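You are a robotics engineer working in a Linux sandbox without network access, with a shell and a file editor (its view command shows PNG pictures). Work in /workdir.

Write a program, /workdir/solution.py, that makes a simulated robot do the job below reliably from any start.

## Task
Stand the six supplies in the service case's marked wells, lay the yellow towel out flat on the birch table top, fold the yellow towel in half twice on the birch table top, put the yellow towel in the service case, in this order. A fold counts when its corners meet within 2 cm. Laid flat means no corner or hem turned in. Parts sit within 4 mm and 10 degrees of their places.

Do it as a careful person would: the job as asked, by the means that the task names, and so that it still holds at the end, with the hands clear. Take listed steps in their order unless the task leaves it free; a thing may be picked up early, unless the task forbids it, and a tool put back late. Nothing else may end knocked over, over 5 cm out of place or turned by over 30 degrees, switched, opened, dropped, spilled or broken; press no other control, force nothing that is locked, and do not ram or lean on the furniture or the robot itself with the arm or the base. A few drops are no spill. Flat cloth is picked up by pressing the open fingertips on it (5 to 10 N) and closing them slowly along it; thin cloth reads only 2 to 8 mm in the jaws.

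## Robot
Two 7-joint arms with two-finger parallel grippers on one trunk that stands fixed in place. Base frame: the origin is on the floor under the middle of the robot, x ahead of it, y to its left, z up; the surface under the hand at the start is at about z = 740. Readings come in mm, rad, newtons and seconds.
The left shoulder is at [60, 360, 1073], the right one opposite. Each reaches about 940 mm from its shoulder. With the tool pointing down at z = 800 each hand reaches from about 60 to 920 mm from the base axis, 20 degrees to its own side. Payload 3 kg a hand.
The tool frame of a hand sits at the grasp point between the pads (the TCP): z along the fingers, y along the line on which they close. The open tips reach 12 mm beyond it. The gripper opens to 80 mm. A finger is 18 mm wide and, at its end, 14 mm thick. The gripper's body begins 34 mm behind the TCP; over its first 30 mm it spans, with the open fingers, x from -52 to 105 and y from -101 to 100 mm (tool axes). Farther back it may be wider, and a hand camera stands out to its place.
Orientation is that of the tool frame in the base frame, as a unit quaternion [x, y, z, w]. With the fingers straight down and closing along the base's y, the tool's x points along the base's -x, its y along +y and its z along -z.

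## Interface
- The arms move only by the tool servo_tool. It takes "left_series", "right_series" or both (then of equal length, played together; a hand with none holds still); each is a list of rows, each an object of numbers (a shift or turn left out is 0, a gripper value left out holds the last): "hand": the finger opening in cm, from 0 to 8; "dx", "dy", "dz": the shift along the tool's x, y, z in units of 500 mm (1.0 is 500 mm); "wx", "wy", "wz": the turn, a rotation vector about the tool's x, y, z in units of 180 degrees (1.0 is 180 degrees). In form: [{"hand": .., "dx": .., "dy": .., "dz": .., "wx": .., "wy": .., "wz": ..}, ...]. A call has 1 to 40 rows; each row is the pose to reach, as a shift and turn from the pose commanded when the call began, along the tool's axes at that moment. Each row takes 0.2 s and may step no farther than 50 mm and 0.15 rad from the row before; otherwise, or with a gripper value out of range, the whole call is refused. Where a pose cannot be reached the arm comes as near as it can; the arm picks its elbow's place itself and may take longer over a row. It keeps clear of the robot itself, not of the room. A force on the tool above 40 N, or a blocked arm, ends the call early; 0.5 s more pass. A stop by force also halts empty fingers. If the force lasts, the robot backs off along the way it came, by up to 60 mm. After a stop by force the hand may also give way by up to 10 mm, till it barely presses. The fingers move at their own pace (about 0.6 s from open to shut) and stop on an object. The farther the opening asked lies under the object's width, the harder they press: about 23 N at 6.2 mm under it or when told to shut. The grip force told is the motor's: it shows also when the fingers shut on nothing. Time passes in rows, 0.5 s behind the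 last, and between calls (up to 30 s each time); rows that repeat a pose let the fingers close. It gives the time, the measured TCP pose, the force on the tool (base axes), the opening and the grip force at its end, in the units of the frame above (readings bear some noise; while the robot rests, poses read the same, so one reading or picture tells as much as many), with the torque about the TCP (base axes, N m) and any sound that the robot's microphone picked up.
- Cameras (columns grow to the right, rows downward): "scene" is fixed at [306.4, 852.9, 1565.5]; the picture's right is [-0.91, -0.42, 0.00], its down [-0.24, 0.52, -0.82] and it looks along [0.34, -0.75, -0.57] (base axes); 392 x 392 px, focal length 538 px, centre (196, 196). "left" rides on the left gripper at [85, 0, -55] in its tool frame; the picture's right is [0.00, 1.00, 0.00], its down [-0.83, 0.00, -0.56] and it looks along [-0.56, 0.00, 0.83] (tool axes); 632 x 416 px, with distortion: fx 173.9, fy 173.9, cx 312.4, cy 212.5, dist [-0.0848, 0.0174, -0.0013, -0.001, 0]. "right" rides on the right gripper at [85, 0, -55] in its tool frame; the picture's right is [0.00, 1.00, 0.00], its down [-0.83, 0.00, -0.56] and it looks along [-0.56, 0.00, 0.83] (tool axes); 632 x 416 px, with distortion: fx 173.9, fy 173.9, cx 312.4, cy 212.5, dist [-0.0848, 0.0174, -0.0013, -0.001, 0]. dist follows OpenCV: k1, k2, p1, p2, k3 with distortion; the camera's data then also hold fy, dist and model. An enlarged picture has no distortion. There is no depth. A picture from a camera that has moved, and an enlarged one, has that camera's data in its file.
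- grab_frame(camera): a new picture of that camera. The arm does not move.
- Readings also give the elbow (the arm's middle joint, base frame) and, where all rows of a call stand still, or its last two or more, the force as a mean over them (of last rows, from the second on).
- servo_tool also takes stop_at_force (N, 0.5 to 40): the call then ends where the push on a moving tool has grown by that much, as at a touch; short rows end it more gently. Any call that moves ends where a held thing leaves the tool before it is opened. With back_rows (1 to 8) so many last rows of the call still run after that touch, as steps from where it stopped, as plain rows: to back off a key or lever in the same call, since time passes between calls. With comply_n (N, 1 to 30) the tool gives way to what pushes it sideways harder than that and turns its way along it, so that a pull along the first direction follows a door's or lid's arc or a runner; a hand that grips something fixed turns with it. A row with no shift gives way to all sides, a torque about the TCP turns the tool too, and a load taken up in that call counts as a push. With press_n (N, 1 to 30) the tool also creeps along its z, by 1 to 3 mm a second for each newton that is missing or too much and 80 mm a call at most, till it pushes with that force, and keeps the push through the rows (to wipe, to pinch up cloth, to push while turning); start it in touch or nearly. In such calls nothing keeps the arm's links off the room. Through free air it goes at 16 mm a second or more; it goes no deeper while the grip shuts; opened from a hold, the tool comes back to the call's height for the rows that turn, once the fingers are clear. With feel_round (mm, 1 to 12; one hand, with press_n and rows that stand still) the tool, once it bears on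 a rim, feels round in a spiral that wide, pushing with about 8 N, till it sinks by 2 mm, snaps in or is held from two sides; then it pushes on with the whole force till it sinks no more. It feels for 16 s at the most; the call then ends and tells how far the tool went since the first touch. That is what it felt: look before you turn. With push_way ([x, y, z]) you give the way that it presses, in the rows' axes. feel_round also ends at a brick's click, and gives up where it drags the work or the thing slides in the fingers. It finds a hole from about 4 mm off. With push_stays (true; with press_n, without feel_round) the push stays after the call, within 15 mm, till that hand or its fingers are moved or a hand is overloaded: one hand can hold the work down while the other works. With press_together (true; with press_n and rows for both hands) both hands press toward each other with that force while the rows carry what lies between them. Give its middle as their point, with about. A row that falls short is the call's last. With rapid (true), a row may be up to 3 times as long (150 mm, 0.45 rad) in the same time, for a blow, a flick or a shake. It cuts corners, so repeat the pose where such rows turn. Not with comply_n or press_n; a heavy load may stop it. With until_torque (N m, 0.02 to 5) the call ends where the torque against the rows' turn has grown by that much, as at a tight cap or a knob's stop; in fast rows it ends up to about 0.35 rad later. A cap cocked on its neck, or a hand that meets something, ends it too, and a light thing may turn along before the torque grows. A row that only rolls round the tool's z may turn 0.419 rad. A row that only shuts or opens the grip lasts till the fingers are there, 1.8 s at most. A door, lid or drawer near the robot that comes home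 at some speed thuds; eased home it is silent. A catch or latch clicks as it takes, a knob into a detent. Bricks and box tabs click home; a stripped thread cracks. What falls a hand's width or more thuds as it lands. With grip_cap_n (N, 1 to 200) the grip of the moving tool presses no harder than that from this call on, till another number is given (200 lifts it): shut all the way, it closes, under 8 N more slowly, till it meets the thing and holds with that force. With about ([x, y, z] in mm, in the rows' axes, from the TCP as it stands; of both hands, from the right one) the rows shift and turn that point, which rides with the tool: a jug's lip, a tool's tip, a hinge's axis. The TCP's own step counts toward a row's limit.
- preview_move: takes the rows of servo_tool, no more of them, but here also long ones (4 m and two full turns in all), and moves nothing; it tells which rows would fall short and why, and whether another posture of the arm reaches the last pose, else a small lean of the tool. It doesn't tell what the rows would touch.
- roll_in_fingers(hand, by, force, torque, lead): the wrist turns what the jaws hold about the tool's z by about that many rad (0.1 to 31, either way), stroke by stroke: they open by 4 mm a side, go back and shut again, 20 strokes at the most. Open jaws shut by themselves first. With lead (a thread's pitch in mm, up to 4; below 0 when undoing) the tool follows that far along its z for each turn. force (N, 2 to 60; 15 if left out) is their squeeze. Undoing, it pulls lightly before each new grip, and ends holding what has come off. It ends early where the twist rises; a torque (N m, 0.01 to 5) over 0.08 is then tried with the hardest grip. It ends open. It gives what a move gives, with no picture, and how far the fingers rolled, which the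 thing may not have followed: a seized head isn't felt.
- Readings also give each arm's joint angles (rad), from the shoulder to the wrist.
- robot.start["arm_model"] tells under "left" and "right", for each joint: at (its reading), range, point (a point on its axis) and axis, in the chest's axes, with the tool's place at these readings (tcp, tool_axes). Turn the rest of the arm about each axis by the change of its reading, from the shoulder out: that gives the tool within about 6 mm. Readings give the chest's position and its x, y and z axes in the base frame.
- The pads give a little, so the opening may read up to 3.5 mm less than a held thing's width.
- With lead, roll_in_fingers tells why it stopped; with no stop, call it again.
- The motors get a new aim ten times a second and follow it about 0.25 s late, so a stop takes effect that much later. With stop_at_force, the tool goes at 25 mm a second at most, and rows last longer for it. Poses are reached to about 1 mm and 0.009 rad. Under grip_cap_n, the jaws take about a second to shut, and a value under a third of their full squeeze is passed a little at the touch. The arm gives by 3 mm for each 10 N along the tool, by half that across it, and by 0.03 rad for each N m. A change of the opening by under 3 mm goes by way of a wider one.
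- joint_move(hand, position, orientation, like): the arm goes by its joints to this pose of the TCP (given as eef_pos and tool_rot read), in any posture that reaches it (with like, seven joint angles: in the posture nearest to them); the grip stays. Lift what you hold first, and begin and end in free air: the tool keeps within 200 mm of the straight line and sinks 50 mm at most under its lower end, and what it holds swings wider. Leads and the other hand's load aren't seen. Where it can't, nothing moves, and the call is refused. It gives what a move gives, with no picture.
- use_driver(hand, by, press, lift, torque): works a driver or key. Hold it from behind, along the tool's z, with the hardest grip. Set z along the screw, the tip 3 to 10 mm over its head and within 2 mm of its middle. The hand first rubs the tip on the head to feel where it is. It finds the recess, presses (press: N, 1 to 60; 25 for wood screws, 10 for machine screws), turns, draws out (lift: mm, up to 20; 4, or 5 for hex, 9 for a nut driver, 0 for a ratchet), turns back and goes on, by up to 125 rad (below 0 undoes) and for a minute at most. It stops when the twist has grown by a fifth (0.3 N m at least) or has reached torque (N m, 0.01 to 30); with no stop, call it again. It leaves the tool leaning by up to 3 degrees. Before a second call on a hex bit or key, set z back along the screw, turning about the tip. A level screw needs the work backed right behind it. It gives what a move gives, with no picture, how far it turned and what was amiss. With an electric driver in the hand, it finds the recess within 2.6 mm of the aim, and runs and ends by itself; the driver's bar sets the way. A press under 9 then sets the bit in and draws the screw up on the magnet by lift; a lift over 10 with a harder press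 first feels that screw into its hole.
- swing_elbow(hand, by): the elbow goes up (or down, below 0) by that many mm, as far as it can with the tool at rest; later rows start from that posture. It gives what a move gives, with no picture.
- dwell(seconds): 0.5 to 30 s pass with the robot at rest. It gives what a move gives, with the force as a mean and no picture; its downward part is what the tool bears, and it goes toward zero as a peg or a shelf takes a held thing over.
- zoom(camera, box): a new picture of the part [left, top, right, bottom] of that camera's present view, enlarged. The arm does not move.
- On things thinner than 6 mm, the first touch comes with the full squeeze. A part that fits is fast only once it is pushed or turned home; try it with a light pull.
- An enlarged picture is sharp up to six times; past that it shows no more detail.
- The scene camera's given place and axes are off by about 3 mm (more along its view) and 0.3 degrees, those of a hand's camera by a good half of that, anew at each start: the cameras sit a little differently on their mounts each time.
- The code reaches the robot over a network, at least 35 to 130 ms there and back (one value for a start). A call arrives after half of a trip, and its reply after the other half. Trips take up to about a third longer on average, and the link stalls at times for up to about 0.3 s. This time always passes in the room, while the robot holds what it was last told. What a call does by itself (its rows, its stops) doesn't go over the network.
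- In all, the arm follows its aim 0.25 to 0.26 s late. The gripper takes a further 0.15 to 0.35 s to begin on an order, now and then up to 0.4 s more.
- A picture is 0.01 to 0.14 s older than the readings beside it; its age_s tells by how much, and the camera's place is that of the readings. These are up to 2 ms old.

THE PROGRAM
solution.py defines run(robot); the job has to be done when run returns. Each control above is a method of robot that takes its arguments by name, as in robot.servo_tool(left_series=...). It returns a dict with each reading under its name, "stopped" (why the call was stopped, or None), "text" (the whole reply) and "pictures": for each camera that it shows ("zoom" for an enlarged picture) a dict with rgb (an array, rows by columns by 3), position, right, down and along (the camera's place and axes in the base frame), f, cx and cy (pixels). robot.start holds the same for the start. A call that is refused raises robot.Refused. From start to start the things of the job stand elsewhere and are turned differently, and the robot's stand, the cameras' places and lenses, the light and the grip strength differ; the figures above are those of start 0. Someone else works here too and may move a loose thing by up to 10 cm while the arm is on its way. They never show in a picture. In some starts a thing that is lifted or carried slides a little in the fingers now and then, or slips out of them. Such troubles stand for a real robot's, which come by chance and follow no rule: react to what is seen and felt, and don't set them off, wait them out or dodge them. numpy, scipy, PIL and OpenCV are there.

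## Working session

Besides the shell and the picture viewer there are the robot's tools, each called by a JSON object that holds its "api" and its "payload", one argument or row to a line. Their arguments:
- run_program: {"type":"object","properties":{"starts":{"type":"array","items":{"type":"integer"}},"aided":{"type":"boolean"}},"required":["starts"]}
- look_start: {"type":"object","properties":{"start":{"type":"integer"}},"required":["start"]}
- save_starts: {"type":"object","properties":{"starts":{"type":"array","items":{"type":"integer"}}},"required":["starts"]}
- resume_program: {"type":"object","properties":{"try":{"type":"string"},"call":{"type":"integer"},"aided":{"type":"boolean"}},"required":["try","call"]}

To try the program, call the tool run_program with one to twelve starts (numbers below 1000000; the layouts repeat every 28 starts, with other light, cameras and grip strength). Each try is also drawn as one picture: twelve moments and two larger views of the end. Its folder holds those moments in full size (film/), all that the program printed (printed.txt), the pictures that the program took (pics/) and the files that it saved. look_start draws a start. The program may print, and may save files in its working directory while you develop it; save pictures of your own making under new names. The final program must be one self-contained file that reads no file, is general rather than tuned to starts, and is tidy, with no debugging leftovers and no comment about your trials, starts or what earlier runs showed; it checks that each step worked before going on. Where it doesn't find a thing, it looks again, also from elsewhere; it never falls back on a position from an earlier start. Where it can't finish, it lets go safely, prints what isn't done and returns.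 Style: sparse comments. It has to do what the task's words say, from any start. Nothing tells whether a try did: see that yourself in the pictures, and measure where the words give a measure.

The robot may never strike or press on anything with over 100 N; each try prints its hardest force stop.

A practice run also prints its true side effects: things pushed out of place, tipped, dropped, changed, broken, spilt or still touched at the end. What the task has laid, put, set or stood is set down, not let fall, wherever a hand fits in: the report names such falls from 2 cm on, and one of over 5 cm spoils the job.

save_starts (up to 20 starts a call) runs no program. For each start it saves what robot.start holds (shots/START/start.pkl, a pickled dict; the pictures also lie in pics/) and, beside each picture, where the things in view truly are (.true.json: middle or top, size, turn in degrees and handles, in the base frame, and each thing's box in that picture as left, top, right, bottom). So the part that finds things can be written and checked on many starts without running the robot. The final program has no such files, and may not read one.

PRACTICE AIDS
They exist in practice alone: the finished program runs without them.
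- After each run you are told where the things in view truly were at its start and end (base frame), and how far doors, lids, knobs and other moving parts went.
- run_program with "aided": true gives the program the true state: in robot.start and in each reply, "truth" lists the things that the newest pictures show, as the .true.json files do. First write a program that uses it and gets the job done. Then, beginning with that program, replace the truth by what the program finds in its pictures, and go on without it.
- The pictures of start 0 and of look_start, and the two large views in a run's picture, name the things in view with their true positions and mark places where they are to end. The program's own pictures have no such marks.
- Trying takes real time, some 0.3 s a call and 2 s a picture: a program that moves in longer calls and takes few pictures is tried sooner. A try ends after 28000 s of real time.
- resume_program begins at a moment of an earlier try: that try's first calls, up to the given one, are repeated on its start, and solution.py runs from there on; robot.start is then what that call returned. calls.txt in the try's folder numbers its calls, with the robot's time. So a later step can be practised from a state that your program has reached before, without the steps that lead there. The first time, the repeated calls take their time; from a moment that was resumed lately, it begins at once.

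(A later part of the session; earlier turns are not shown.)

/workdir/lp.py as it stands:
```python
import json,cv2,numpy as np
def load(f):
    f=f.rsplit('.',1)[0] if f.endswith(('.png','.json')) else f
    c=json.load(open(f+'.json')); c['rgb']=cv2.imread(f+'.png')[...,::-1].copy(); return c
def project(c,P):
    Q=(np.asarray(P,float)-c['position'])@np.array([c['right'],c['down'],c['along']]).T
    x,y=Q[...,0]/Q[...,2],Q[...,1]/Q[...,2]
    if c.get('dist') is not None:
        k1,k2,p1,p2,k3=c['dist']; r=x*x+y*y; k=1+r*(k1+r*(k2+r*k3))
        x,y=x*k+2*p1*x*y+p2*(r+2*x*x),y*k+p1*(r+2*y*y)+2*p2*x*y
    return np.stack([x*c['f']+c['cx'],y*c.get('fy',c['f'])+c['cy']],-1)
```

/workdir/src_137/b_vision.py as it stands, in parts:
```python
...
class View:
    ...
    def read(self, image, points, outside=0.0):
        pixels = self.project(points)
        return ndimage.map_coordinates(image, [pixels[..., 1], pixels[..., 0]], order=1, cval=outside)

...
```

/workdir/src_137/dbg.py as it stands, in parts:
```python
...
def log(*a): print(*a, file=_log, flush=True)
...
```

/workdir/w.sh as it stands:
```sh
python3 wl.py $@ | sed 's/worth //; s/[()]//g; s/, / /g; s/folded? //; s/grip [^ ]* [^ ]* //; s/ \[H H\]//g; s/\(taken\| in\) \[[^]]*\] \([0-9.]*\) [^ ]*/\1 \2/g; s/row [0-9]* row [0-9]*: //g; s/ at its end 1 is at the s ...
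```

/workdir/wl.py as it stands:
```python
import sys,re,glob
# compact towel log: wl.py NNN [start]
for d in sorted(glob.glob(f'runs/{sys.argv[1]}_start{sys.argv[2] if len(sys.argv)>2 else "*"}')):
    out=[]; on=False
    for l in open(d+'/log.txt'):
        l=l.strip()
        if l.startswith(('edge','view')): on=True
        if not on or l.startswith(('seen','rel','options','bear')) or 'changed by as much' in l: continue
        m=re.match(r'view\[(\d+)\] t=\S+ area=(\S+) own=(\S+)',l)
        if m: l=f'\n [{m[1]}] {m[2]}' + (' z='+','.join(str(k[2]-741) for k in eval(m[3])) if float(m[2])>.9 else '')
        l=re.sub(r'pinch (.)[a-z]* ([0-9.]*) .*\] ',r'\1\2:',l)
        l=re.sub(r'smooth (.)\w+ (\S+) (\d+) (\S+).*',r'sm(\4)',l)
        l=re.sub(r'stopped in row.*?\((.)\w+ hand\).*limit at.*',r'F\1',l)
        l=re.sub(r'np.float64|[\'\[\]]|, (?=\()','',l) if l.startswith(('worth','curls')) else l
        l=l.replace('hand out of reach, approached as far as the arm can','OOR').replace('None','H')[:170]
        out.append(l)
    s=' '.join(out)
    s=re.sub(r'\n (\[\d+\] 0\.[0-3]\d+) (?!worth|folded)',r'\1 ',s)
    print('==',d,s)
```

```bash
cd /workdir && cat zs.py; cat src/e_outline.py; python3 zs.py 4 320 320 138:61:233,241,244 138:45:169,172,191 138:58:380,393
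```

```text
import sys,glob,os,re
# zs.py cols w h run:start:call,call ...  -> montage of the zoom at/before that call
def zoom_at(r,s,c):
    d=f'runs/{r}_start{s}'
    z=sorted(glob.glob(d+'/pics/*_zoom.png'),key=lambda f:int(os.path.basename(f).split('_')[0]))
    n=[int(re.match(r'\s*(\d+)',l)[1]) for l in open(d+'/calls.txt') if 'zoom' in l and re.match(r'\s*(\d+)',l)]
    return [f for f,k in zip(z[::-1],n[::-1]) if k<=int(c)][0]
if __name__=='__main__':
    fs=[zoom_at(*a.split(':')[:2],c) for a in sys.argv[4:] for c in a.split(':')[2].split(',')]
    os.system(f'python3 mont.py v/a.png {" ".join(sys.argv[1:4])} '+' '.join(fs))
TOWEL = 313.0
Hold = namedtuple("Hold", "tip inward worth")


def yellow(view):
    return view.tint[..., 1] - view.tint[..., 0] > 0.55


class Outline:
    """The rim of the largest yellow patch as it lies on the table: counter-clockwise, a point each millimetre."""

    def __init__(self, view, z=TABLE + 2):
        rims = cv2.findContours(np.uint8(yellow(view)), cv2.RETR_EXTERNAL, cv2.CHAIN_APPROX_NONE)[0]
        pixels = max(rims, key=cv2.contourArea, default=np.zeros((1, 1, 2)))[:, 0]
        self.whole = pixels.min() > 0 and (pixels.max(0) + 1 < view.rgb.shape[1::-1]).all()
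        rim = view.on_plane(ndimage.gaussian_filter1d(np.float32(pixels), 0.8, 0, mode="wrap"), z)[:, :2]
        run = np.cumsum(norm(rim - np.roll(rim, 1, 0)))
        self.points = np.column_stack([np.interp(np.arange(max(run[-1], 1)), run, c) for c in rim.T])
        self.area = cv2.contourArea(np.float32(self.points))
        self.middle = (self.points.min(0) + self.points.max(0)) / 2
        self.radius = abs(self.points - self.middle).max()

    def bend(self, span):
        """The rim's turn at each point in degrees, between chords of that length."""
        p = self.points @ [1, 1j]
        return np.degrees(np.angle((np.roll(p, -span) - p) * np.conj(p - np.roll(p, span))))

    def corners(self):
        """Points that jut out; a true corner is sharp and keeps its right angle, where a fold is rounded."""
        fine, middle, wide = (self.bend(span) for span in (4, 12, 35))
        peaks = np.flatnonzero((middle > 20) & (middle == ndimage.maximum_filter1d(middle, 25, mode="wrap")))
        sharp = ndimage.maximum_filter1d(fine, 5, mode="wrap")
        worth = ramp(sharp, 25, 65) * ramp(abs(middle - 90), 50, 15) * ramp(abs(wide - 92), 60, 18)
        along = unit(np.roll(self.points, -35, 0) - np.roll(self.points, 35, 0))
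        return [Hold(self.points[k], vec(-along[k, 1], along[k, 0]), worth[k]) for k in peaks]

    def farthest(self, outward):
        reach = self.points @ outward
        return Hold(self.points[reach > reach.max() - 1.5].mean(0) + 0.7 * outward, -outward, 1.0)

    def point(self, outward):
        """The corner that juts out farthest this way."""
        tip = self.farthest(outward).tip
        return Hold(tip, unit(self.points[norm(self.points - tip) < 55].mean(0) - tip), 1.0)

    def hem(self, tip, way):
        """The rim's direction from a corner, on the side that leads most nearly this way."""
        rim = np.roll(self.points, -norm(self.points - tip).argmin(), 0)
        along = max(unit(rim[[55, -55]] - rim[[8, -8]]), key=lambda chord: chord @ way)
        return along if along @ way > 0.8 else way

    def polygon(self):
        """Indices of the three or four rim points that span the most area, counter-clockwise."""
        marks = np.unique((self.points @ toward(np.arange(0, 360, 15))).argmax(0))
        best = np.array(max(itertools.combinations(marks, min(4, len(marks))),
                            key=lambda four: cv2.contourArea(np.float32(self.points[list(four)]))))
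        sides = unit(np.roll(self.points[best], -1, 0) - self.points[best])
        return best[(sides * np.roll(sides, 1, 0)).sum(1) < 0.85]

    def vertices(self):
        """The polygon's points; their worth tells how well the rim there shows a flat, square corner."""
        marks, near, wide = self.polygon(), ndimage.maximum_filter1d(self.bend(12), 7, mode="wrap"), self.bend(35)
        tips = self.points[marks]
        inward = unit(unit(np.roll(tips, 1, 0) - tips) + unit(np.roll(tips, -1, 0) - tips))
        worth = 1 - np.maximum(abs(near[marks] - 86) / 44, abs(wide[marks] - 88) / 32)
        return [Hold(*parts) for parts in zip(tips, inward, worth)]

    def dents(self):
        """Where a side falls back from the line between its corners."""
        marks = self.polygon()
        for first, last in zip(marks, np.roll(marks, -1)):
            side = np.roll(self.points, -first, 0)[:(last - first) % len(self.points)]
            inward = toward(heading(side[-1] - side[0]) + 90)
            depth = (side - side[0]) @ inward
            if depth.max() > 15:
                yield Hold(side[depth.argmax()], inward, 0.0)

    def narrowest(self, depth):
        """The shortest line that runs this far behind a side."""
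        marks = self.polygon()
        return norm(np.roll(self.points, depth, 0)[marks] - np.roll(self.points, -depth, 0)[np.roll(marks, -1)]).min()

    def size(self):
        """Width and length of the smallest rectangle around it."""
        return np.sort(cv2.minAreaRect(np.float32(self.points))[1])

    def side(self, outward):
        """The middle of the side that faces this way."""
        tips = self.points[self.polygon()]
        along = max(unit(np.roll(tips, -1, 0) - tips), key=lambda a: vec(a[1], -a[0]) @ outward)
        inward = vec(-along[1], along[0])
        band = self.points[self.points @ inward < (self.points @ inward).min() + 35]
        run = band @ along
        half = (run.min() + run.max()) / 2
        return Hold(half * along + (band[abs(run - half) < 30] @ inward).mean() * inward, inward, np.ptp(run))
```

View /workdir/v/a.png

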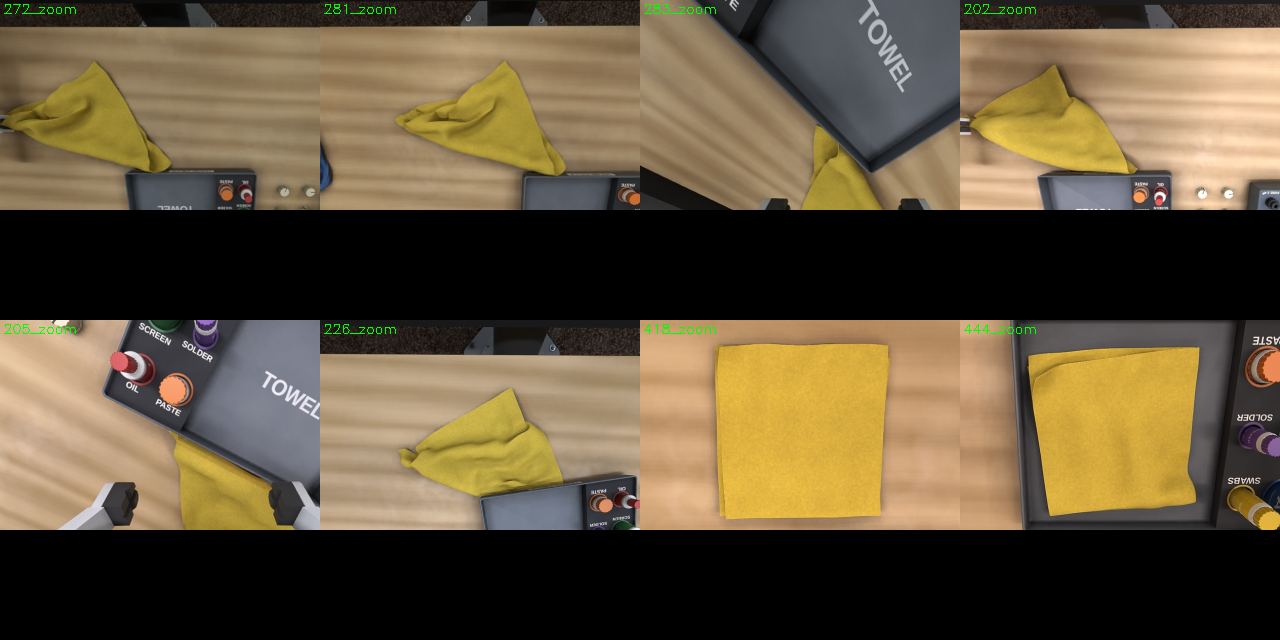

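```bash
cd /workdir && cat curl.py f3.py; python3 curl.py 129 130 131 132 133 134 135 136 138 2>&1 | tail -60
```

```text
import glob, numpy as np, re, sys
for d in sorted(sum((glob.glob(f'runs/{a}_*') for a in sys.argv[1:]), [])):
    T=re.split(r'(?m)^view',open(d+'/log.txt').read())[1:]; K=lambda t:np.array(eval(re.search(r'own=(\S+)',t)[1]),float)
    j=next((j for j,t in enumerate(T) if ' in [' in t),None)
    if j is None: continue
    i=max(i for i in range(j) if 'curls' in T[i]); F=K(T[i]); o=[(F[:,:2]@w).argmax() for w in ([-1,-1],[1,-1],[1,1],[-1,1])]
    est=dict(re.findall(r"'c(\d):\d+', (-?\d+)\)",T[i].split('curls')[1]))
    Q=K(T[j+1]) if j+1<len(T) else np.array(eval(re.search(r' in \[.*?\] \S+ (\S+)',T[j])[1]),float)
    D=np.linalg.norm(Q[:,None]-Q,axis=2).max(); S=K(T[j]); 
    print(d[5:].replace('_start',':'),''.join(map(str,o)),'flat',*(F[o,2]-741).astype(int),'est',*[est.get(str(k)) for k in o],'tab z',*(S[o,2]-741).astype(int),'bay z',*(Q[o,2]-748).astype(int),'x',*(Q[o,0]-Q[o[0],0]).astype(int),'max',round(D))
import sys,re,glob,numpy as np
K=lambda t:np.array(eval(re.search(r'own=(\S+)',t)[1]),float)
for d in sorted(sum((glob.glob(f'runs/{a}_*') for a in sys.argv[1:]),[])):
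    T=re.split(r'(?m)^view',open(d+'/log.txt').read())[1:]
    for j,t in enumerate(T[:-1]):
        if ' ridge' in t and ' grip' in t:
            i=max(i for i in range(j) if 'curls' in T[i]); F=K(T[i]); o=[(F[:,:2]@w).argmax() for w in ([-1,-1],[1,-1],[1,1],[-1,1])]
            def s(Q): Q=Q[o]; R=(Q-Q[1]).astype(int); return f"x{R[0,0]},{R[2,0]},{R[3,0]} y{R[0,1]},{R[2,1]},{R[3,1]} z{int(np.ptp(Q[:,2]))} ={np.linalg.norm(Q[:,None]-Q,axis=2).max():.0f}"
            k=next((k for k in range(j+1,min(j+6,len(T)-1)) if ' in [' in T[k]),None)
            print(d[5:].replace('_start',':'),''.join(map(str,o)),'tab',s(K(T[j+1])),re.search(r'folded\? (.*?) pairs',T[j+1])[1],'| bay '+s(K(T[k+1]))+' '+re.search(r'folded\? (.*?) pairs',T[k+1])[1] if k else '')
129:0 1230 flat 0 0 0 1 est 0 0 0 0 tab z 0 1 3 6 bay z 0 2 3 7 x 0 -3 -5 0 max 7
129:13 1032 flat 6 0 3 0 est 5 -3 3 0 tab z 0 0 2 3 bay z 0 2 3 5 x 0 -4 -3 3 max 8
129:15 0123 flat 0 0 0 0 est -5 -4 -1 0 tab z 0 2 5 7 bay z 0 0 7 7 x 0 -6 -9 7 max 17
129:4 1230 flat 0 0 2 1 est -4 -2 2 0 tab z 0 0 1 6 bay z 2 2 4 8 x 0 -7 -10 -7 max 11
130:30 2103 flat 3 12 1 10 est 5 14 2 9 tab z 0 3 7 17 bay z 0 5 8 18 x 0 -1 0 11 max 21
130:33 1032 flat 7 0 14 2 est 7 -2 11 2 tab z 0 1 2 8 bay z 9 15 18 11 x 0 0 0 9 max 13
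130:39 0123 flat 1 1 0 2 est 3 1 1 1 tab z 0 2 7 8 bay z 0 2 6 7 x 0 -2 -1 2 max 7
136:29 2103 flat 0 8 0 3 est 2 11 -1 3 tab z 0 3 7 8 bay z 2 8 11 11 x 0 -6 -8 4 max 13
136:31 1230 flat 0 0 0 0 est -3 -2 3 1 tab z 0 0 4 6 bay z 2 2 5 7 x 0 -2 -3 0 max 6
136:36 1032 flat 13 0 0 0 est 12 -1 0 1 tab z 0 1 3 6 bay z 0 1 5 7 x 0 -2 -3 5 max 10
136:43 3210 flat 3 6 10 0 est 3 6 9 0 tab z 0 2 2 4 bay z 0 2 3 5 x 0 -3 -4 0 max 5
136:44 1032 flat 12 6 0 0 est 8 4 2 0 tab z 0 2 4 6 bay z 0 3 5 7 x 0 -2 -2 1 max 7
136:45 3210 flat 5 0 16 1 est 4 0 14 2 tab z 0 0 0 9 bay z 0 1 2 10 x 0 -3 -6 2 max 22
136:62 2103 flat 3 13 1 0 est 4 15 2 0 tab z 0 4 0 2 bay z 0 10 6 7 x 0 3 -15 -3 max 25
136:63 2103 flat 0 10 0 3 est -1 9 0 2 tab z 0 7 11 11 bay z 0 9 11 12 x 0 -2 -3 1 max 12
136:70 1230 flat 0 0 0 3 est -6 -7 -5 1 tab z 0 0 8 9 bay z 4 3 12 7 x 0 -11 -9 1 max 15
138:37 1230 flat 0 0 0 1 est 0 2 0 1 tab z 0 0 1 7 bay z 2 1 3 7 x 0 -11 -12 -1 max 15
138:40 1032 flat 12 1 0 0 est 15 2 3 0 tab z 0 1 3 4 bay z 0 2 3 5 x 0 -3 -5 2 max 8
138:45 2301 flat 0 1 0 0 est 0 0 0 2 tab z 0 2 4 4 bay z 0 2 3 5 x 0 -2 -3 15 max 21
138:56 3210 flat 2 3 14 0 est 1 0 11 2 tab z 0 0 1 2 bay z 0 1 2 3 x 0 -3 -5 0 max 7
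138:58 0321 flat 4 0 2 13 est -1 -4 2 10 tab z 0 0 2 19 bay z 4 1 2 34 x 0 -7 -9 10 max 38
138:60 2103 flat 1 6 0 0 est -1 2 -1 1 tab z 0 2 4 5 bay z 0 2 4 6 x 0 -2 -2 -1 max 6
138:62 1032 flat 12 0 0 0 est 12 1 -1 0 tab z 0 1 2 5 bay z 0 1 4 6 x 0 -2 -4 0 max 6
```

```bash
cd /workdir && cat crop.py; python3 crop.py 40 138:45:468:q 138:45:512:q 138:58:345:q 138:58:392:q 138:37:391:q 138:60:468:q 138:56:472:q 138:38:520:q 138:69:442:q 136:45:9999:q 138:45:414:1 138:45:390:1
```

```text
# crop.py half run:start:call[:corner] ... : rectified crops around a true corner
import sys,re,glob,json,numpy as np,cv2
from lp import *
half=float(sys.argv[1]); ims=[]
for a in sys.argv[2:]:
    r,s,c,k=a.split(':'); d=f'runs/{r}_start{s}'
    L=open(d+'/log.txt').read(); m=re.search(rf'view\[{c}\].*?own=(\S+)',L); K=np.array(eval(m[1]),float)
    n=sum('zoom' in l for l in open(d+'/calls.txt') if int(l.split()[0])<=int(c)+L[:m.start()].count('REFUSED'))
    f=sorted(glob.glob(d+'/pics/*zoom*.png'))[n-1]; cam=json.load(open(f[:-4]+'.json')); im=cv2.imread(f)
    P=K.mean(0)+[60,60,0] if k=='q' else K[int(k)] if k!='m' else K.mean(0)
    t=np.linspace(half,-half,300); G=np.stack(np.meshgrid(t,t,indexing='ij'),-1)+P[:2]
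    Q=(np.dstack([G,np.full(G.shape[:2],742.)])-cam['position'])@np.array([cam['right'],cam['down'],cam['along']]).T
    uv=np.float32(Q[...,:2]/Q[...,2:]*cam['f']+[cam['cx'],cam['cy']])
    o=cv2.remap(im,uv,None,cv2.INTER_CUBIC)
    for j,p in enumerate(K):
        q=((P[:2]-p[:2])/half*150+150).astype(int); cv2.circle(o,(q[1],q[0]),2,(255,0,0),-1); cv2.putText(o,str(j),(q[1]+3,q[0]),0,.4,(255,0,0))
    cv2.putText(o,a,(2,12),0,.4,(0,0,0)); ims.append(o)
while len(ims)%4 and len(ims)>4: ims.append(ims[0]*0)
cv2.imwrite('v/a.png',np.vstack([np.hstack(ims[i:i+4]) for i in range(0,len(ims),4)]))Traceback (most recent call last):
  File "/workdir/crop.py", line 7, in <module>
    L=open(d+'/log.txt').read(); m=re.search(rf'view\[{c}\].*?own=(\S+)',L); K=np.array(eval(m[1]),float)
                                                                                             ~^^^
TypeError: 'NoneType' object is not subscriptable
```

View /workdir/v/a.png

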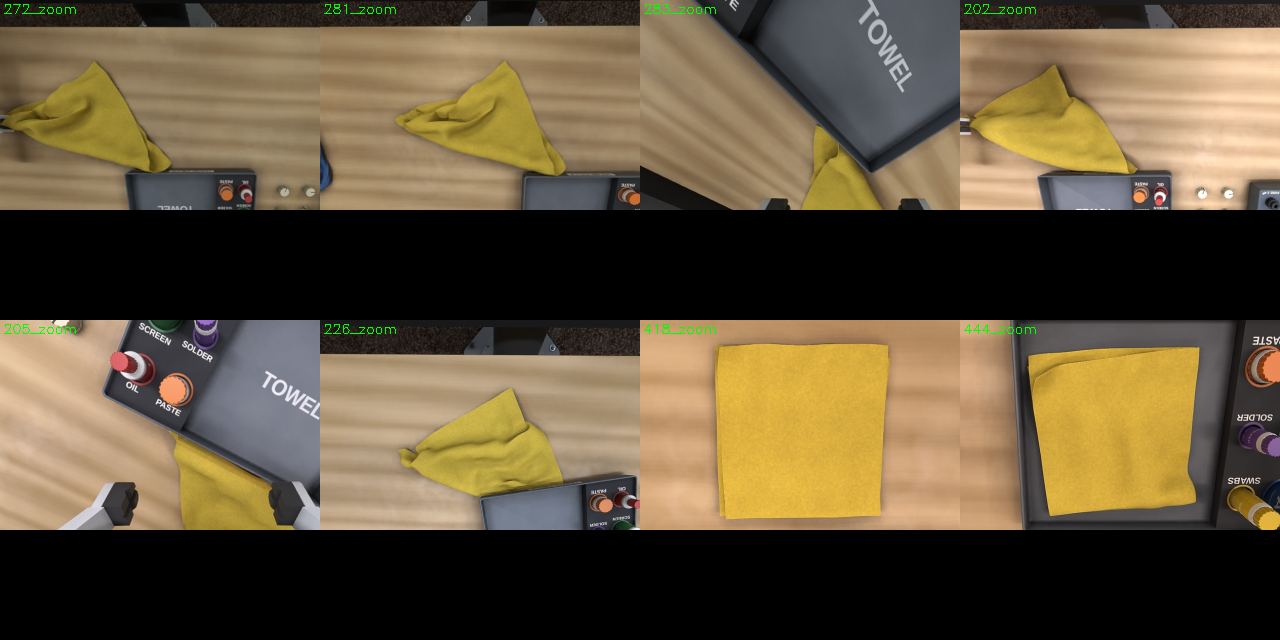

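```bash
cd /workdir && python3 - <<'E'
s=open('crop.py').read()
s=s.replace("L=open(d+'/log.txt').read(); m=","L=open(d+'/log.txt').read(); c=max(int(x) for x in re.findall(r'view\\[(\\d+)',L) if int(x)<=int(c)); m=")
open('crop.py','w').write(s)
E
python3 crop.py 40 138:45:468:m 138:45:512:m 138:58:345:m 138:58:392:m 138:37:999:m 138:60:999:m 138:56:999:m 138:38:520:m 138:69:442:m 136:45:9999:m 138:45:414:1 138:45:390:1
```

```text
(no output)
```

View /workdir/v/a.png

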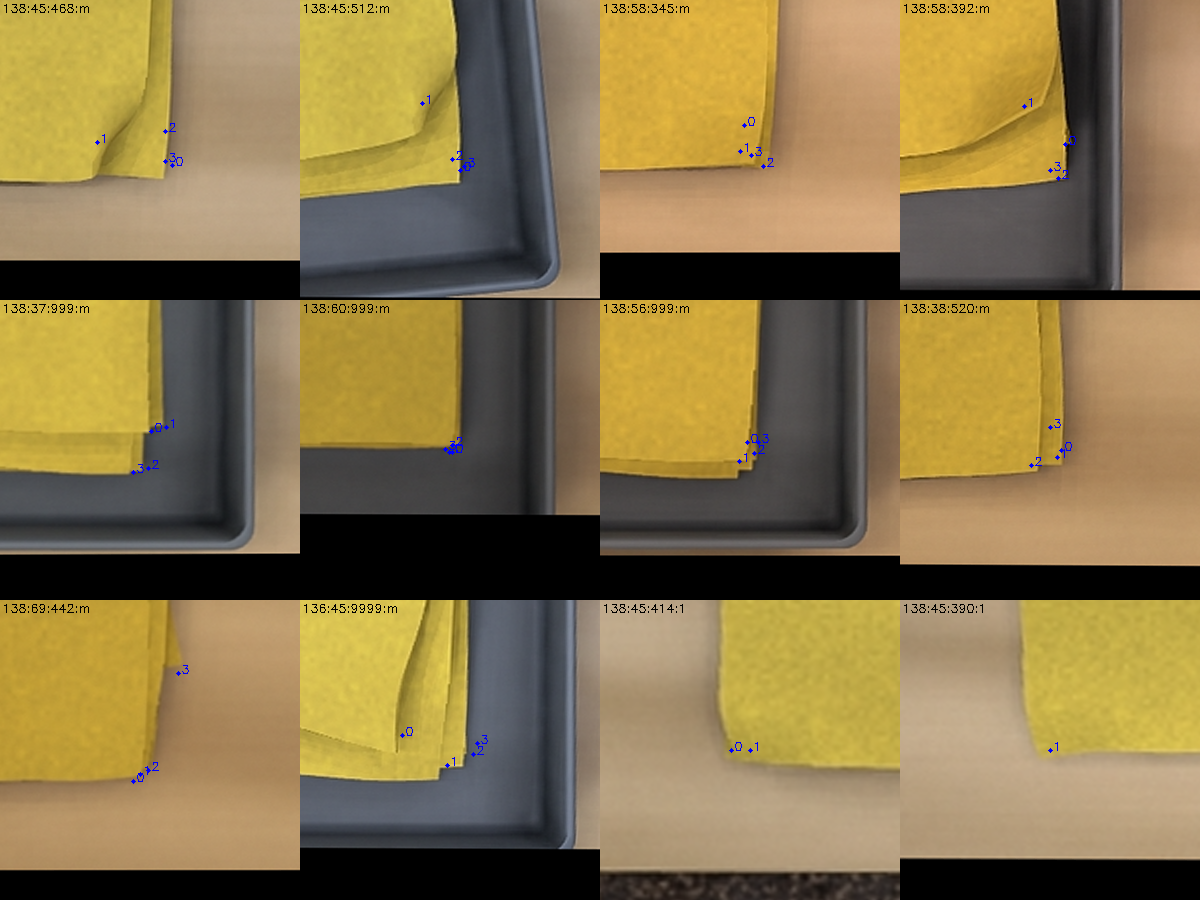

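```bash
cd /workdir && for s in 37 56 40 62 60; do sh w.sh 138 $s | sed 's/level 7[67][0-9.]* //g; s/level //g' | tail -6; done; for s in 37 56 69 60 40; do echo $s; grep -E "rel|ridge" runs/138_start$s/log.txt | grep -B2 -A2 ridge | head -5| cut -c1-150; done
```

```text
 [289] 0.504 [160.5 321.2] 0.958 pairs=[315,318,5,3,320,313] strip [-25.  -64.1] -1.0 
 [303] 0.502 [158.8 319.7] 0.969 pairs=[312,314,5,3,316,309] strip [-1.5 -4.1] 18.1 759.9 755.7 755.7 755.5 755.2 755.2 notch 25 1 1 1 1 1 1 0 0 notch 2 2 3 10 11 3 1 0 0 ridge [4.9 3.3] notch 8 11 16 22 33 27 19 12 7 [[40,-32,26],[10,-34,12]] 
 [347] 0.257 [161.5 162.9] 0.957 pairs=[30,1,33,8,9,34] case array[621.2  39.3] np.float64-0.17 6 
 [358] 0.257 [161.5 163.6] 0.953 pairs=[30,1,33,8,9,34] 
 [372] 0.257 [161.6 163.5] 0.954 pairs=[31,1,33,7,8,34] taken 5.2 pairs=[28,2,32,7,9,32] in 5.2 pairs=[9,5,13,12,12,16] 
 [391] 0.270 [168.5 170.8] 0.918 pairs=[6,5,12,13,12,15] END 392
 [378] 0.507 [161.1 320.7] 0.962 pairs=[2,4,318,317,319,316] strip [-28.6 -65.8] 0.2 
 [391] 0.504 [160.  317.4] 0.972 pairs=[2,3,312,313,314,311] strip [-2.9 -2.1] 19.3 759.8 755.0 755.3 754.0 755.3 755.4 notch 20 2 2 2 3 4 4 4 3 notch 2 3 4 9 17 8 3 3 2 ridge [6.1 4.2] notch 12 17 23 29 39 30 24 20 15 [[41,-35,30],[9,-30,13]] 
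 [432] 0.261 [163.7 164. ] 0.951 pairs=[2,21,5,24,6,25] case array[670.8  90.6] np.float64-0.39 6 
 [442] 0.261 [163.6 164.7] 0.95 pairs=[2,21,5,24,6,25] 
 [454] 0.262 [163.8 164.8] 0.95 pairs=[2,20,4,23,5,24] taken 6.1 pairs=[3,19,5,23,7,23] in 5.1 pairs=[5,3,4,4,3,7] 
 [472] 0.268 [166.6 167.4] 0.941 pairs=[5,3,5,4,4,7] END 473
 [364] 0.505 [160.9 319.7] 0.962 pairs=[14,2,314,317,317,314] strip [-25.6 -64.3] -0.4 
 [377] 0.503 [160.2 317.9] 0.968 pairs=[14,2,312,315,315,312] strip [-2.7 -3.6] 18.8 759.6 754.9 755.3 754.3 755.4 755.1 notch 2 1 1 1 1 1 1 1 3 notch 2 1 2 5 12 3 1 0 0 ridge [4.6 6.0] notch 12 14 19 28 31 23 19 15 10 [[39,-31,25],[12,-39,13]] 
 [423] 0.263 [162.4 163.7] 0.97 pairs=[8,4,14,5,6,12] case array[622.4 139.4] np.float640.03 6 
 [433] 0.263 [162.3 164. ] 0.968 pairs=[8,4,14,5,6,12] 
 [447] 0.263 [162.3 163.9] 0.969 pairs=[7,4,13,5,6,11] taken 3.5 pairs=[6,6,11,5,6,11] in 3.4 pairs=[4,8,5,4,6,6] 
 [467] 0.265 [165.6 167.1] 0.938 pairs=[4,8,5,3,6,6] END 468
 [340] 0.505 [160.6 319.8] 0.963 pairs=[20,2,308,318,318,308] strip [-23.8 -65.5] 0.0 
 [352] 0.503 [160.  318.1] 0.967 pairs=[20,2,305,314,315,305] strip [-2.2 -2. ] 18.5 755.6 754.6 754.6 754.0 754.4 754.2 notch 16 11 11 11 11 11 11 11 14 notch 7 7 7 6 6 6 6 6 6 755.7 756.2 756.5 755.9 755.7 notch 7 2 2 1 1 1 1 
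 [404] 0.259 [160.9 164.1] 0.961 pairs=[11,4,13,2,5,14] case array[620.7 140.8] np.float640.02 6 
 [415] 0.260 [161.  164.4] 0.96 pairs=[11,4,13,2,5,14] 
 [432] 0.260 [161.8 163.5] 0.964 pairs=[12,4,14,2,5,14] taken 8.2 pairs=[11,4,14,3,5,15] in 5.0 pairs=[2,3,5,3,4,5] 
 [454] 0.267 [165.4 166.6] 0.949 pairs=[3,5,6,4,6,6] END 455
 [368] 0.509 [160.9 320. ] 0.969 pairs=[318,316,2,4,319,315] strip [-23.7 -64.3] 0.2 
 [382] 0.505 [159.4 317.6] 0.978 pairs=[312,312,3,3,315,310] strip [-2.  -1.5] 19.4 758.8 755.5 755.6 755.4 755.6 755.4 notch 4 1 1 1 1 1 1 1 2 notch 2 2 3 6 16 9 3 1 1 ridge [3.4 6.3] notch 14 18 22 27 36 29 23 17 14 [[37,-29,24],[16,-42,14]] 
 [423] 0.261 [162.  162.4] 0.97 pairs=[4,11,9,5,11,4] case array[620.8  89.8] np.float64-0.56 6 
 [435] 0.260 [161.9 162.4] 0.97 pairs=[4,11,9,5,11,4] 
 [449] 0.260 [161.6 162.1] 0.974 pairs=[3,11,10,5,12,4] taken 4.1 pairs=[3,12,9,4,12,4] in 4.0 pairs=[3,6,3,3,5,4] 
 [468] 0.260 [162.6 162.7] 0.964 pairs=[2,6,3,3,4,4] END 469
37
   rel[[34,-34,23],[5,-38,9]] [[-146,-87,-16],[144,-80,-14],[147,-82,-15],[-142,-89,-17]] pairs=[290,289,4,4,293,286]
   rel [[-139,-84,-13],[139,-75,-11],[142,-77,-12],[-135,-86,-14]] pairs=[278,277,4,5,282,274]
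 ridge [4.9, 3.3]
   rel [[-134,-80,-42],[127,-76,-40],[133,-78,-41],[-131,-81,-43]] pairs=[261,264,6,3,267,258]
   rel [[-134,-80,-42],[127,-76,-40],[133,-78,-41],[-131,-81,-43]] pairs=[261,264,6,3,267,258]
56
   rel[[36,-36,28],[6,-32,11]] [[-148,-79,-16],[-147,-79,-17],[151,-78,-17],[150,-79,-12]] pairs=[1,5,299,298,299,297]
   rel [[-141,-77,-13],[-139,-77,-14],[147,-71,-14],[145,-72,-9]] pairs=[2,5,286,286,288,284]
 ridge [6.1, 4.2]
   rel [[-135,-74,-41],[-136,-73,-43],[136,-75,-43],[132,-76,-39]] pairs=[2,5,272,267,271,268]
   rel [[-135,-74,-41],[-136,-73,-43],[136,-75,-43],[132,-76,-39]] pairs=[2,5,272,267,271,268]
69
   rel[[35,-37,24],[1,-31,9]] [[-149,-81,-16],[-151,-78,-17],[147,-85,-17],[145,-84,-9]] pairs=[3,8,298,295,297,296]
   rel [[-141,-77,-12],[-142,-76,-14],[146,-73,-14],[144,-73,-12]] pairs=[2,3,288,285,287,285]
 ridge [3.6, 4.0]
   rel [[-133,-76,-41],[-135,-75,-42],[136,-75,-42],[132,-76,-40]] pairs=[2,4,271,266,269,267]
   rel [[-133,-76,-41],[-135,-75,-42],[136,-75,-42],[132,-76,-40]] pairs=[2,4,271,266,269,267]
60
   rel[[32,-31,22],[12,-47,11]] [[-150,-83,-18],[148,-83,-18],[148,-83,-16],[-145,-82,-16]] pairs=[299,294,2,5,299,294]
   rel [[-144,-77,-14],[141,-79,-14],[142,-78,-12],[-140,-75,-12]] pairs=[286,282,2,5,286,282]
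 ridge [3.4, 6.3]
   rel [[-138,-77,-42],[136,-76,-42],[137,-76,-40],[-133,-75,-40]] pairs=[274,270,3,5,275,269]
   rel [[-138,-77,-42],[136,-76,-42],[137,-76,-40],[-133,-75,-40]] pairs=[274,270,3,5,275,269]
40
   rel[[34,-35,22],[9,-43,10]] [[145,-82,-17],[141,-80,-4],[-146,-86,-16],[-145,-87,-17]] pairs=[14,2,287,290,291,286]
   rel [[140,-74,-14],[136,-70,-1],[-141,-81,-13],[-140,-82,-14]] pairs=[14,2,277,280,281,277]
 ridge [4.6, 6.0]
   rel [[136,-74,-42],[131,-70,-29],[-136,-75,-40],[-135,-76,-42]] pairs=[14,2,267,271,272,267]
   rel [[136,-74,-42],[131,-70,-29],[-136,-75,-40],[-135,-76,-42]] pairs=[14,2,267,271,272,267]
```

```bash
cd /workdir && sed -i 's/t=np.linspace(half,-half,300)/t=np.linspace(half,-half,N)/; s/half\*150+150/half*N\/2+N\/2/; s/^half=float(sys.argv\[1\]); ims=\[\]/import os; N=int(os.environ.get("N",300)); C=int(os.environ.get("C",4)); half=float(sys.argv[1]); ims=[]/; s/len(ims)%4 and len(ims)>4/len(ims)%C and len(ims)>C/; s/ims\[i:i+4\]) for i in range(0,len(ims),4)/ims[i:i+C]) for i in range(0,len(ims),C)/' crop.py && sed -i 's/    o=cv2.remap(im,uv,None,cv2.INTER_CUBIC)/    o=cv2.remap(im,uv,None,cv2.INTER_CUBIC)\n    if os.environ.get("G"): g=cv2.GaussianBlur(np.float32(o[...,1:]).mean(2),(0,0),1); o=np.uint8(np.dstack([np.clip(128+(g\/np.median(g[N\/\/3:-N\/\/3,N\/\/3:-N\/\/3])-1)*900,0,255)]*3)).copy()/' crop.py && N=440 C=3 G=1 python3 crop.py 110 138:37:347:q 138:56:432:q 138:69:442:q 138:64:511:q 138:60:423:q 138:40:423:q
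```

```text
(no output)
```

View /workdir/v/a.png

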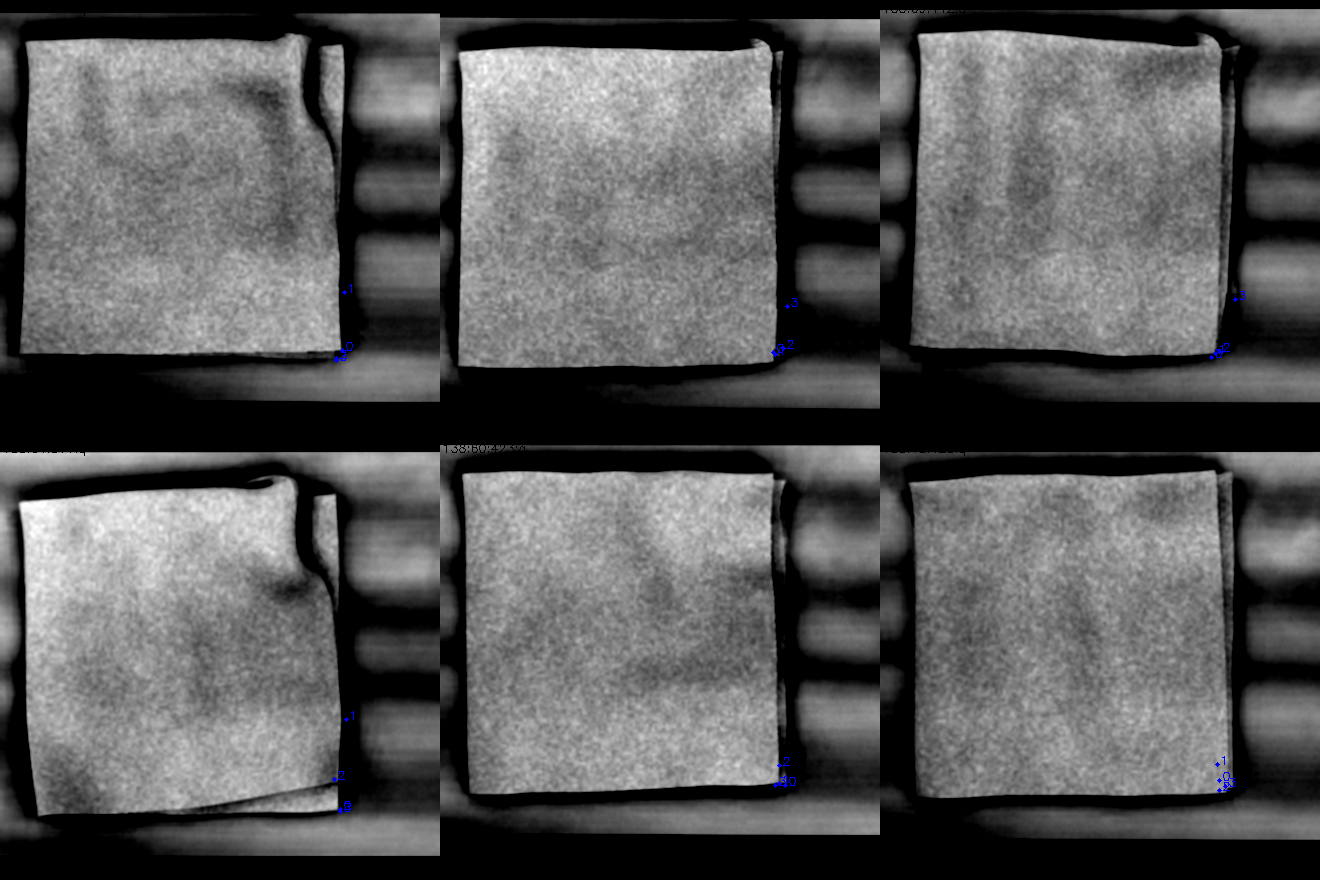

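```bash
cd /workdir; for d in runs/11[6-9]_* runs/12[0-8]_* runs/13[1-57]_*; do echo $d $(wc -l < $d/calls.txt) $(head -c 100 $d/log.txt | head -1); done | tail -70; cat src/e31.py src/cal.py | cut -c1-300; sed -n 335,348p runs/138_start37/calls.txt | cut -c1-100
```

```text
runs/116_start3 253 edge 236.0 246.0
runs/117_start3 290 edge 236.0 246.0
runs/118_start3 213 edge 236.0 246.0
runs/119_start1 266 calib left [0.12 2.19 2.88] [0.02 0.01]
runs/119_start10 315 calib left [-0.09 0.4 -2.92] [-0.04 -0.08]
runs/119_start13 277 calib left [ 1.6 1. -1.09] [ 0.02 -0.01]
runs/119_start2 232 calib left [-0.19 2.16 -0.74] [0.13 0.06]
runs/119_start4 235 calib left [0.43 1.54 0.32] [-0.02 -0.04]
runs/119_start8 251 calib left [-1.76 -0.36 1.42] [0.09 0.03]
runs/120_start2 109 edge 236.0 246.0
runs/121_start2 97 edge 236.0 246.0
runs/122_start11 281 calib left [ 0.67 -0.21 -1.61] [0.01 0.01]
runs/122_start12 214 calib left [ 0.53 0.19 -0.24] [0.01 0. ]
runs/122_start5 319 calib left [0.24 1.21 1.63] [ 0.01 -0.01]
runs/122_start6 282 calib left [ 1.3 0.23 -3.38] [ 0. -0.05]
runs/122_start7 451 calib left [ 1.53 -1.23 0.32] [-0.04 -0.07]
runs/122_start9 209 calib left [-0.27 -0.08 -1.23] [-0.05 -0.04]
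runs/123_start7 361 edge 236.0 246.0
runs/124_start7 376 edge 236.0 246.0
runs/125_start0 444 calib left [ 1.87 -0.79 2.63] [ 0.02 -0. ]
runs/125_start1 419 calib left [0.12 2.19 2.88] [0.02 0.01]
runs/125_start14 407 calib left [-0.24 -1.29 -5.69] [-0.04 0.01]
runs/125_start16 423 calib left [ 0.99 -0.41 -2.02] [-0.01 -0.03]
runs/125_start17 410 calib left [-0.25 0.81 -2.91] [0.02 0.06]
runs/125_start3 427 calib left [ 0.27 0.15 -1.09] [-0.04 -0.1 ]
runs/126_start7 354 edge 236.0 246.0
runs/127_start7 344 edge 236.0 246.0
runs/128_start7 341 edge 236.0 246.0
runs/131_start30 32 calib left [ 1.55 -2.42 -1.38] [-0.03 -0.1 ]
runs/131_start34 30 calib left [1.74 1.19 0.6 ] [-0.02 -0.04]
runs/131_start35 32 calib left [ 0.02 0.9 -2.89] [-0.01 -0.04]
runs/132_start2 29 calib left [-0.19 2.16 -0.74] [0.13 0.06]
runs/133_start2 29 calib left [-0.19 2.16 -0.74] [0.13 0.06]
runs/134_start2 61 calib left [-0.19 2.16 -0.74] [0.13 0.06]
runs/135_start2 33 calib left [-0.19 2.16 -0.74] [0.13 0.06]
runs/137_start2 71 still 0.2 0.0 0.0 0.0 0.0
def run(robot):
    g, e, case, T = folder(robot); T.obstacles = housed(case); T.where = vec(towel_truth(g)['centre'][:2])
    def go():
        o = T.overview(); T.folded(o, 317, 12, .93)
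        done = T.quarter(o); T.release(24); log(done and T.pack())
    guarded(go)
CAL = {(306, 853, 1566): [[1.84, -0.81, 2.56, 0.02, -0.0], [-2.27, 1.7, -2.1, -0.04, -0.04]], (306, -746, 1427): [[0.12, 2.19, 2.88, 0.02, 0.01], [-0.9, -1.91, -4.94, 0.03, 0.0]], (526, 720, 1406): [[-0.09, 0.4, -2.92, -0.04, -0.08], [1.44, 2.25, -3.35, -0.03, -0.08]], (449, 663, 1502): [[0.27, 0.15
335 634.5 s zoom
336 637.3 s servo_tool
337 637.4 s zoom
338 640.1 s servo_tool
339 646.2 s servo_tool
340 652.9 s servo_tool
341 654.2 s servo_tool
342 655.6 s servo_tool
343 657.2 s servo_tool
344 661.2 s servo_tool
345 665.2 s servo_tool
346 665.3 s zoom
347 665.4 s zoom
348 669.8 s servo_tool
```

```bash
cd /workdir && python3 f3.py 124 125 126 127 128 129 130 136 2>&1 | cut -c1-150
```

```text
Traceback (most recent call last):
  File "/workdir/f3.py", line 7, in <module>
    i=max(i for i in range(j) if 'curls' in T[i]); F=K(T[i]); o=[(F[:,:2]@w).argmax() for w in ([-1,-1],[1,-1],[1,1],[-1,1])]
ValueError: max() iterable argument is empty
```

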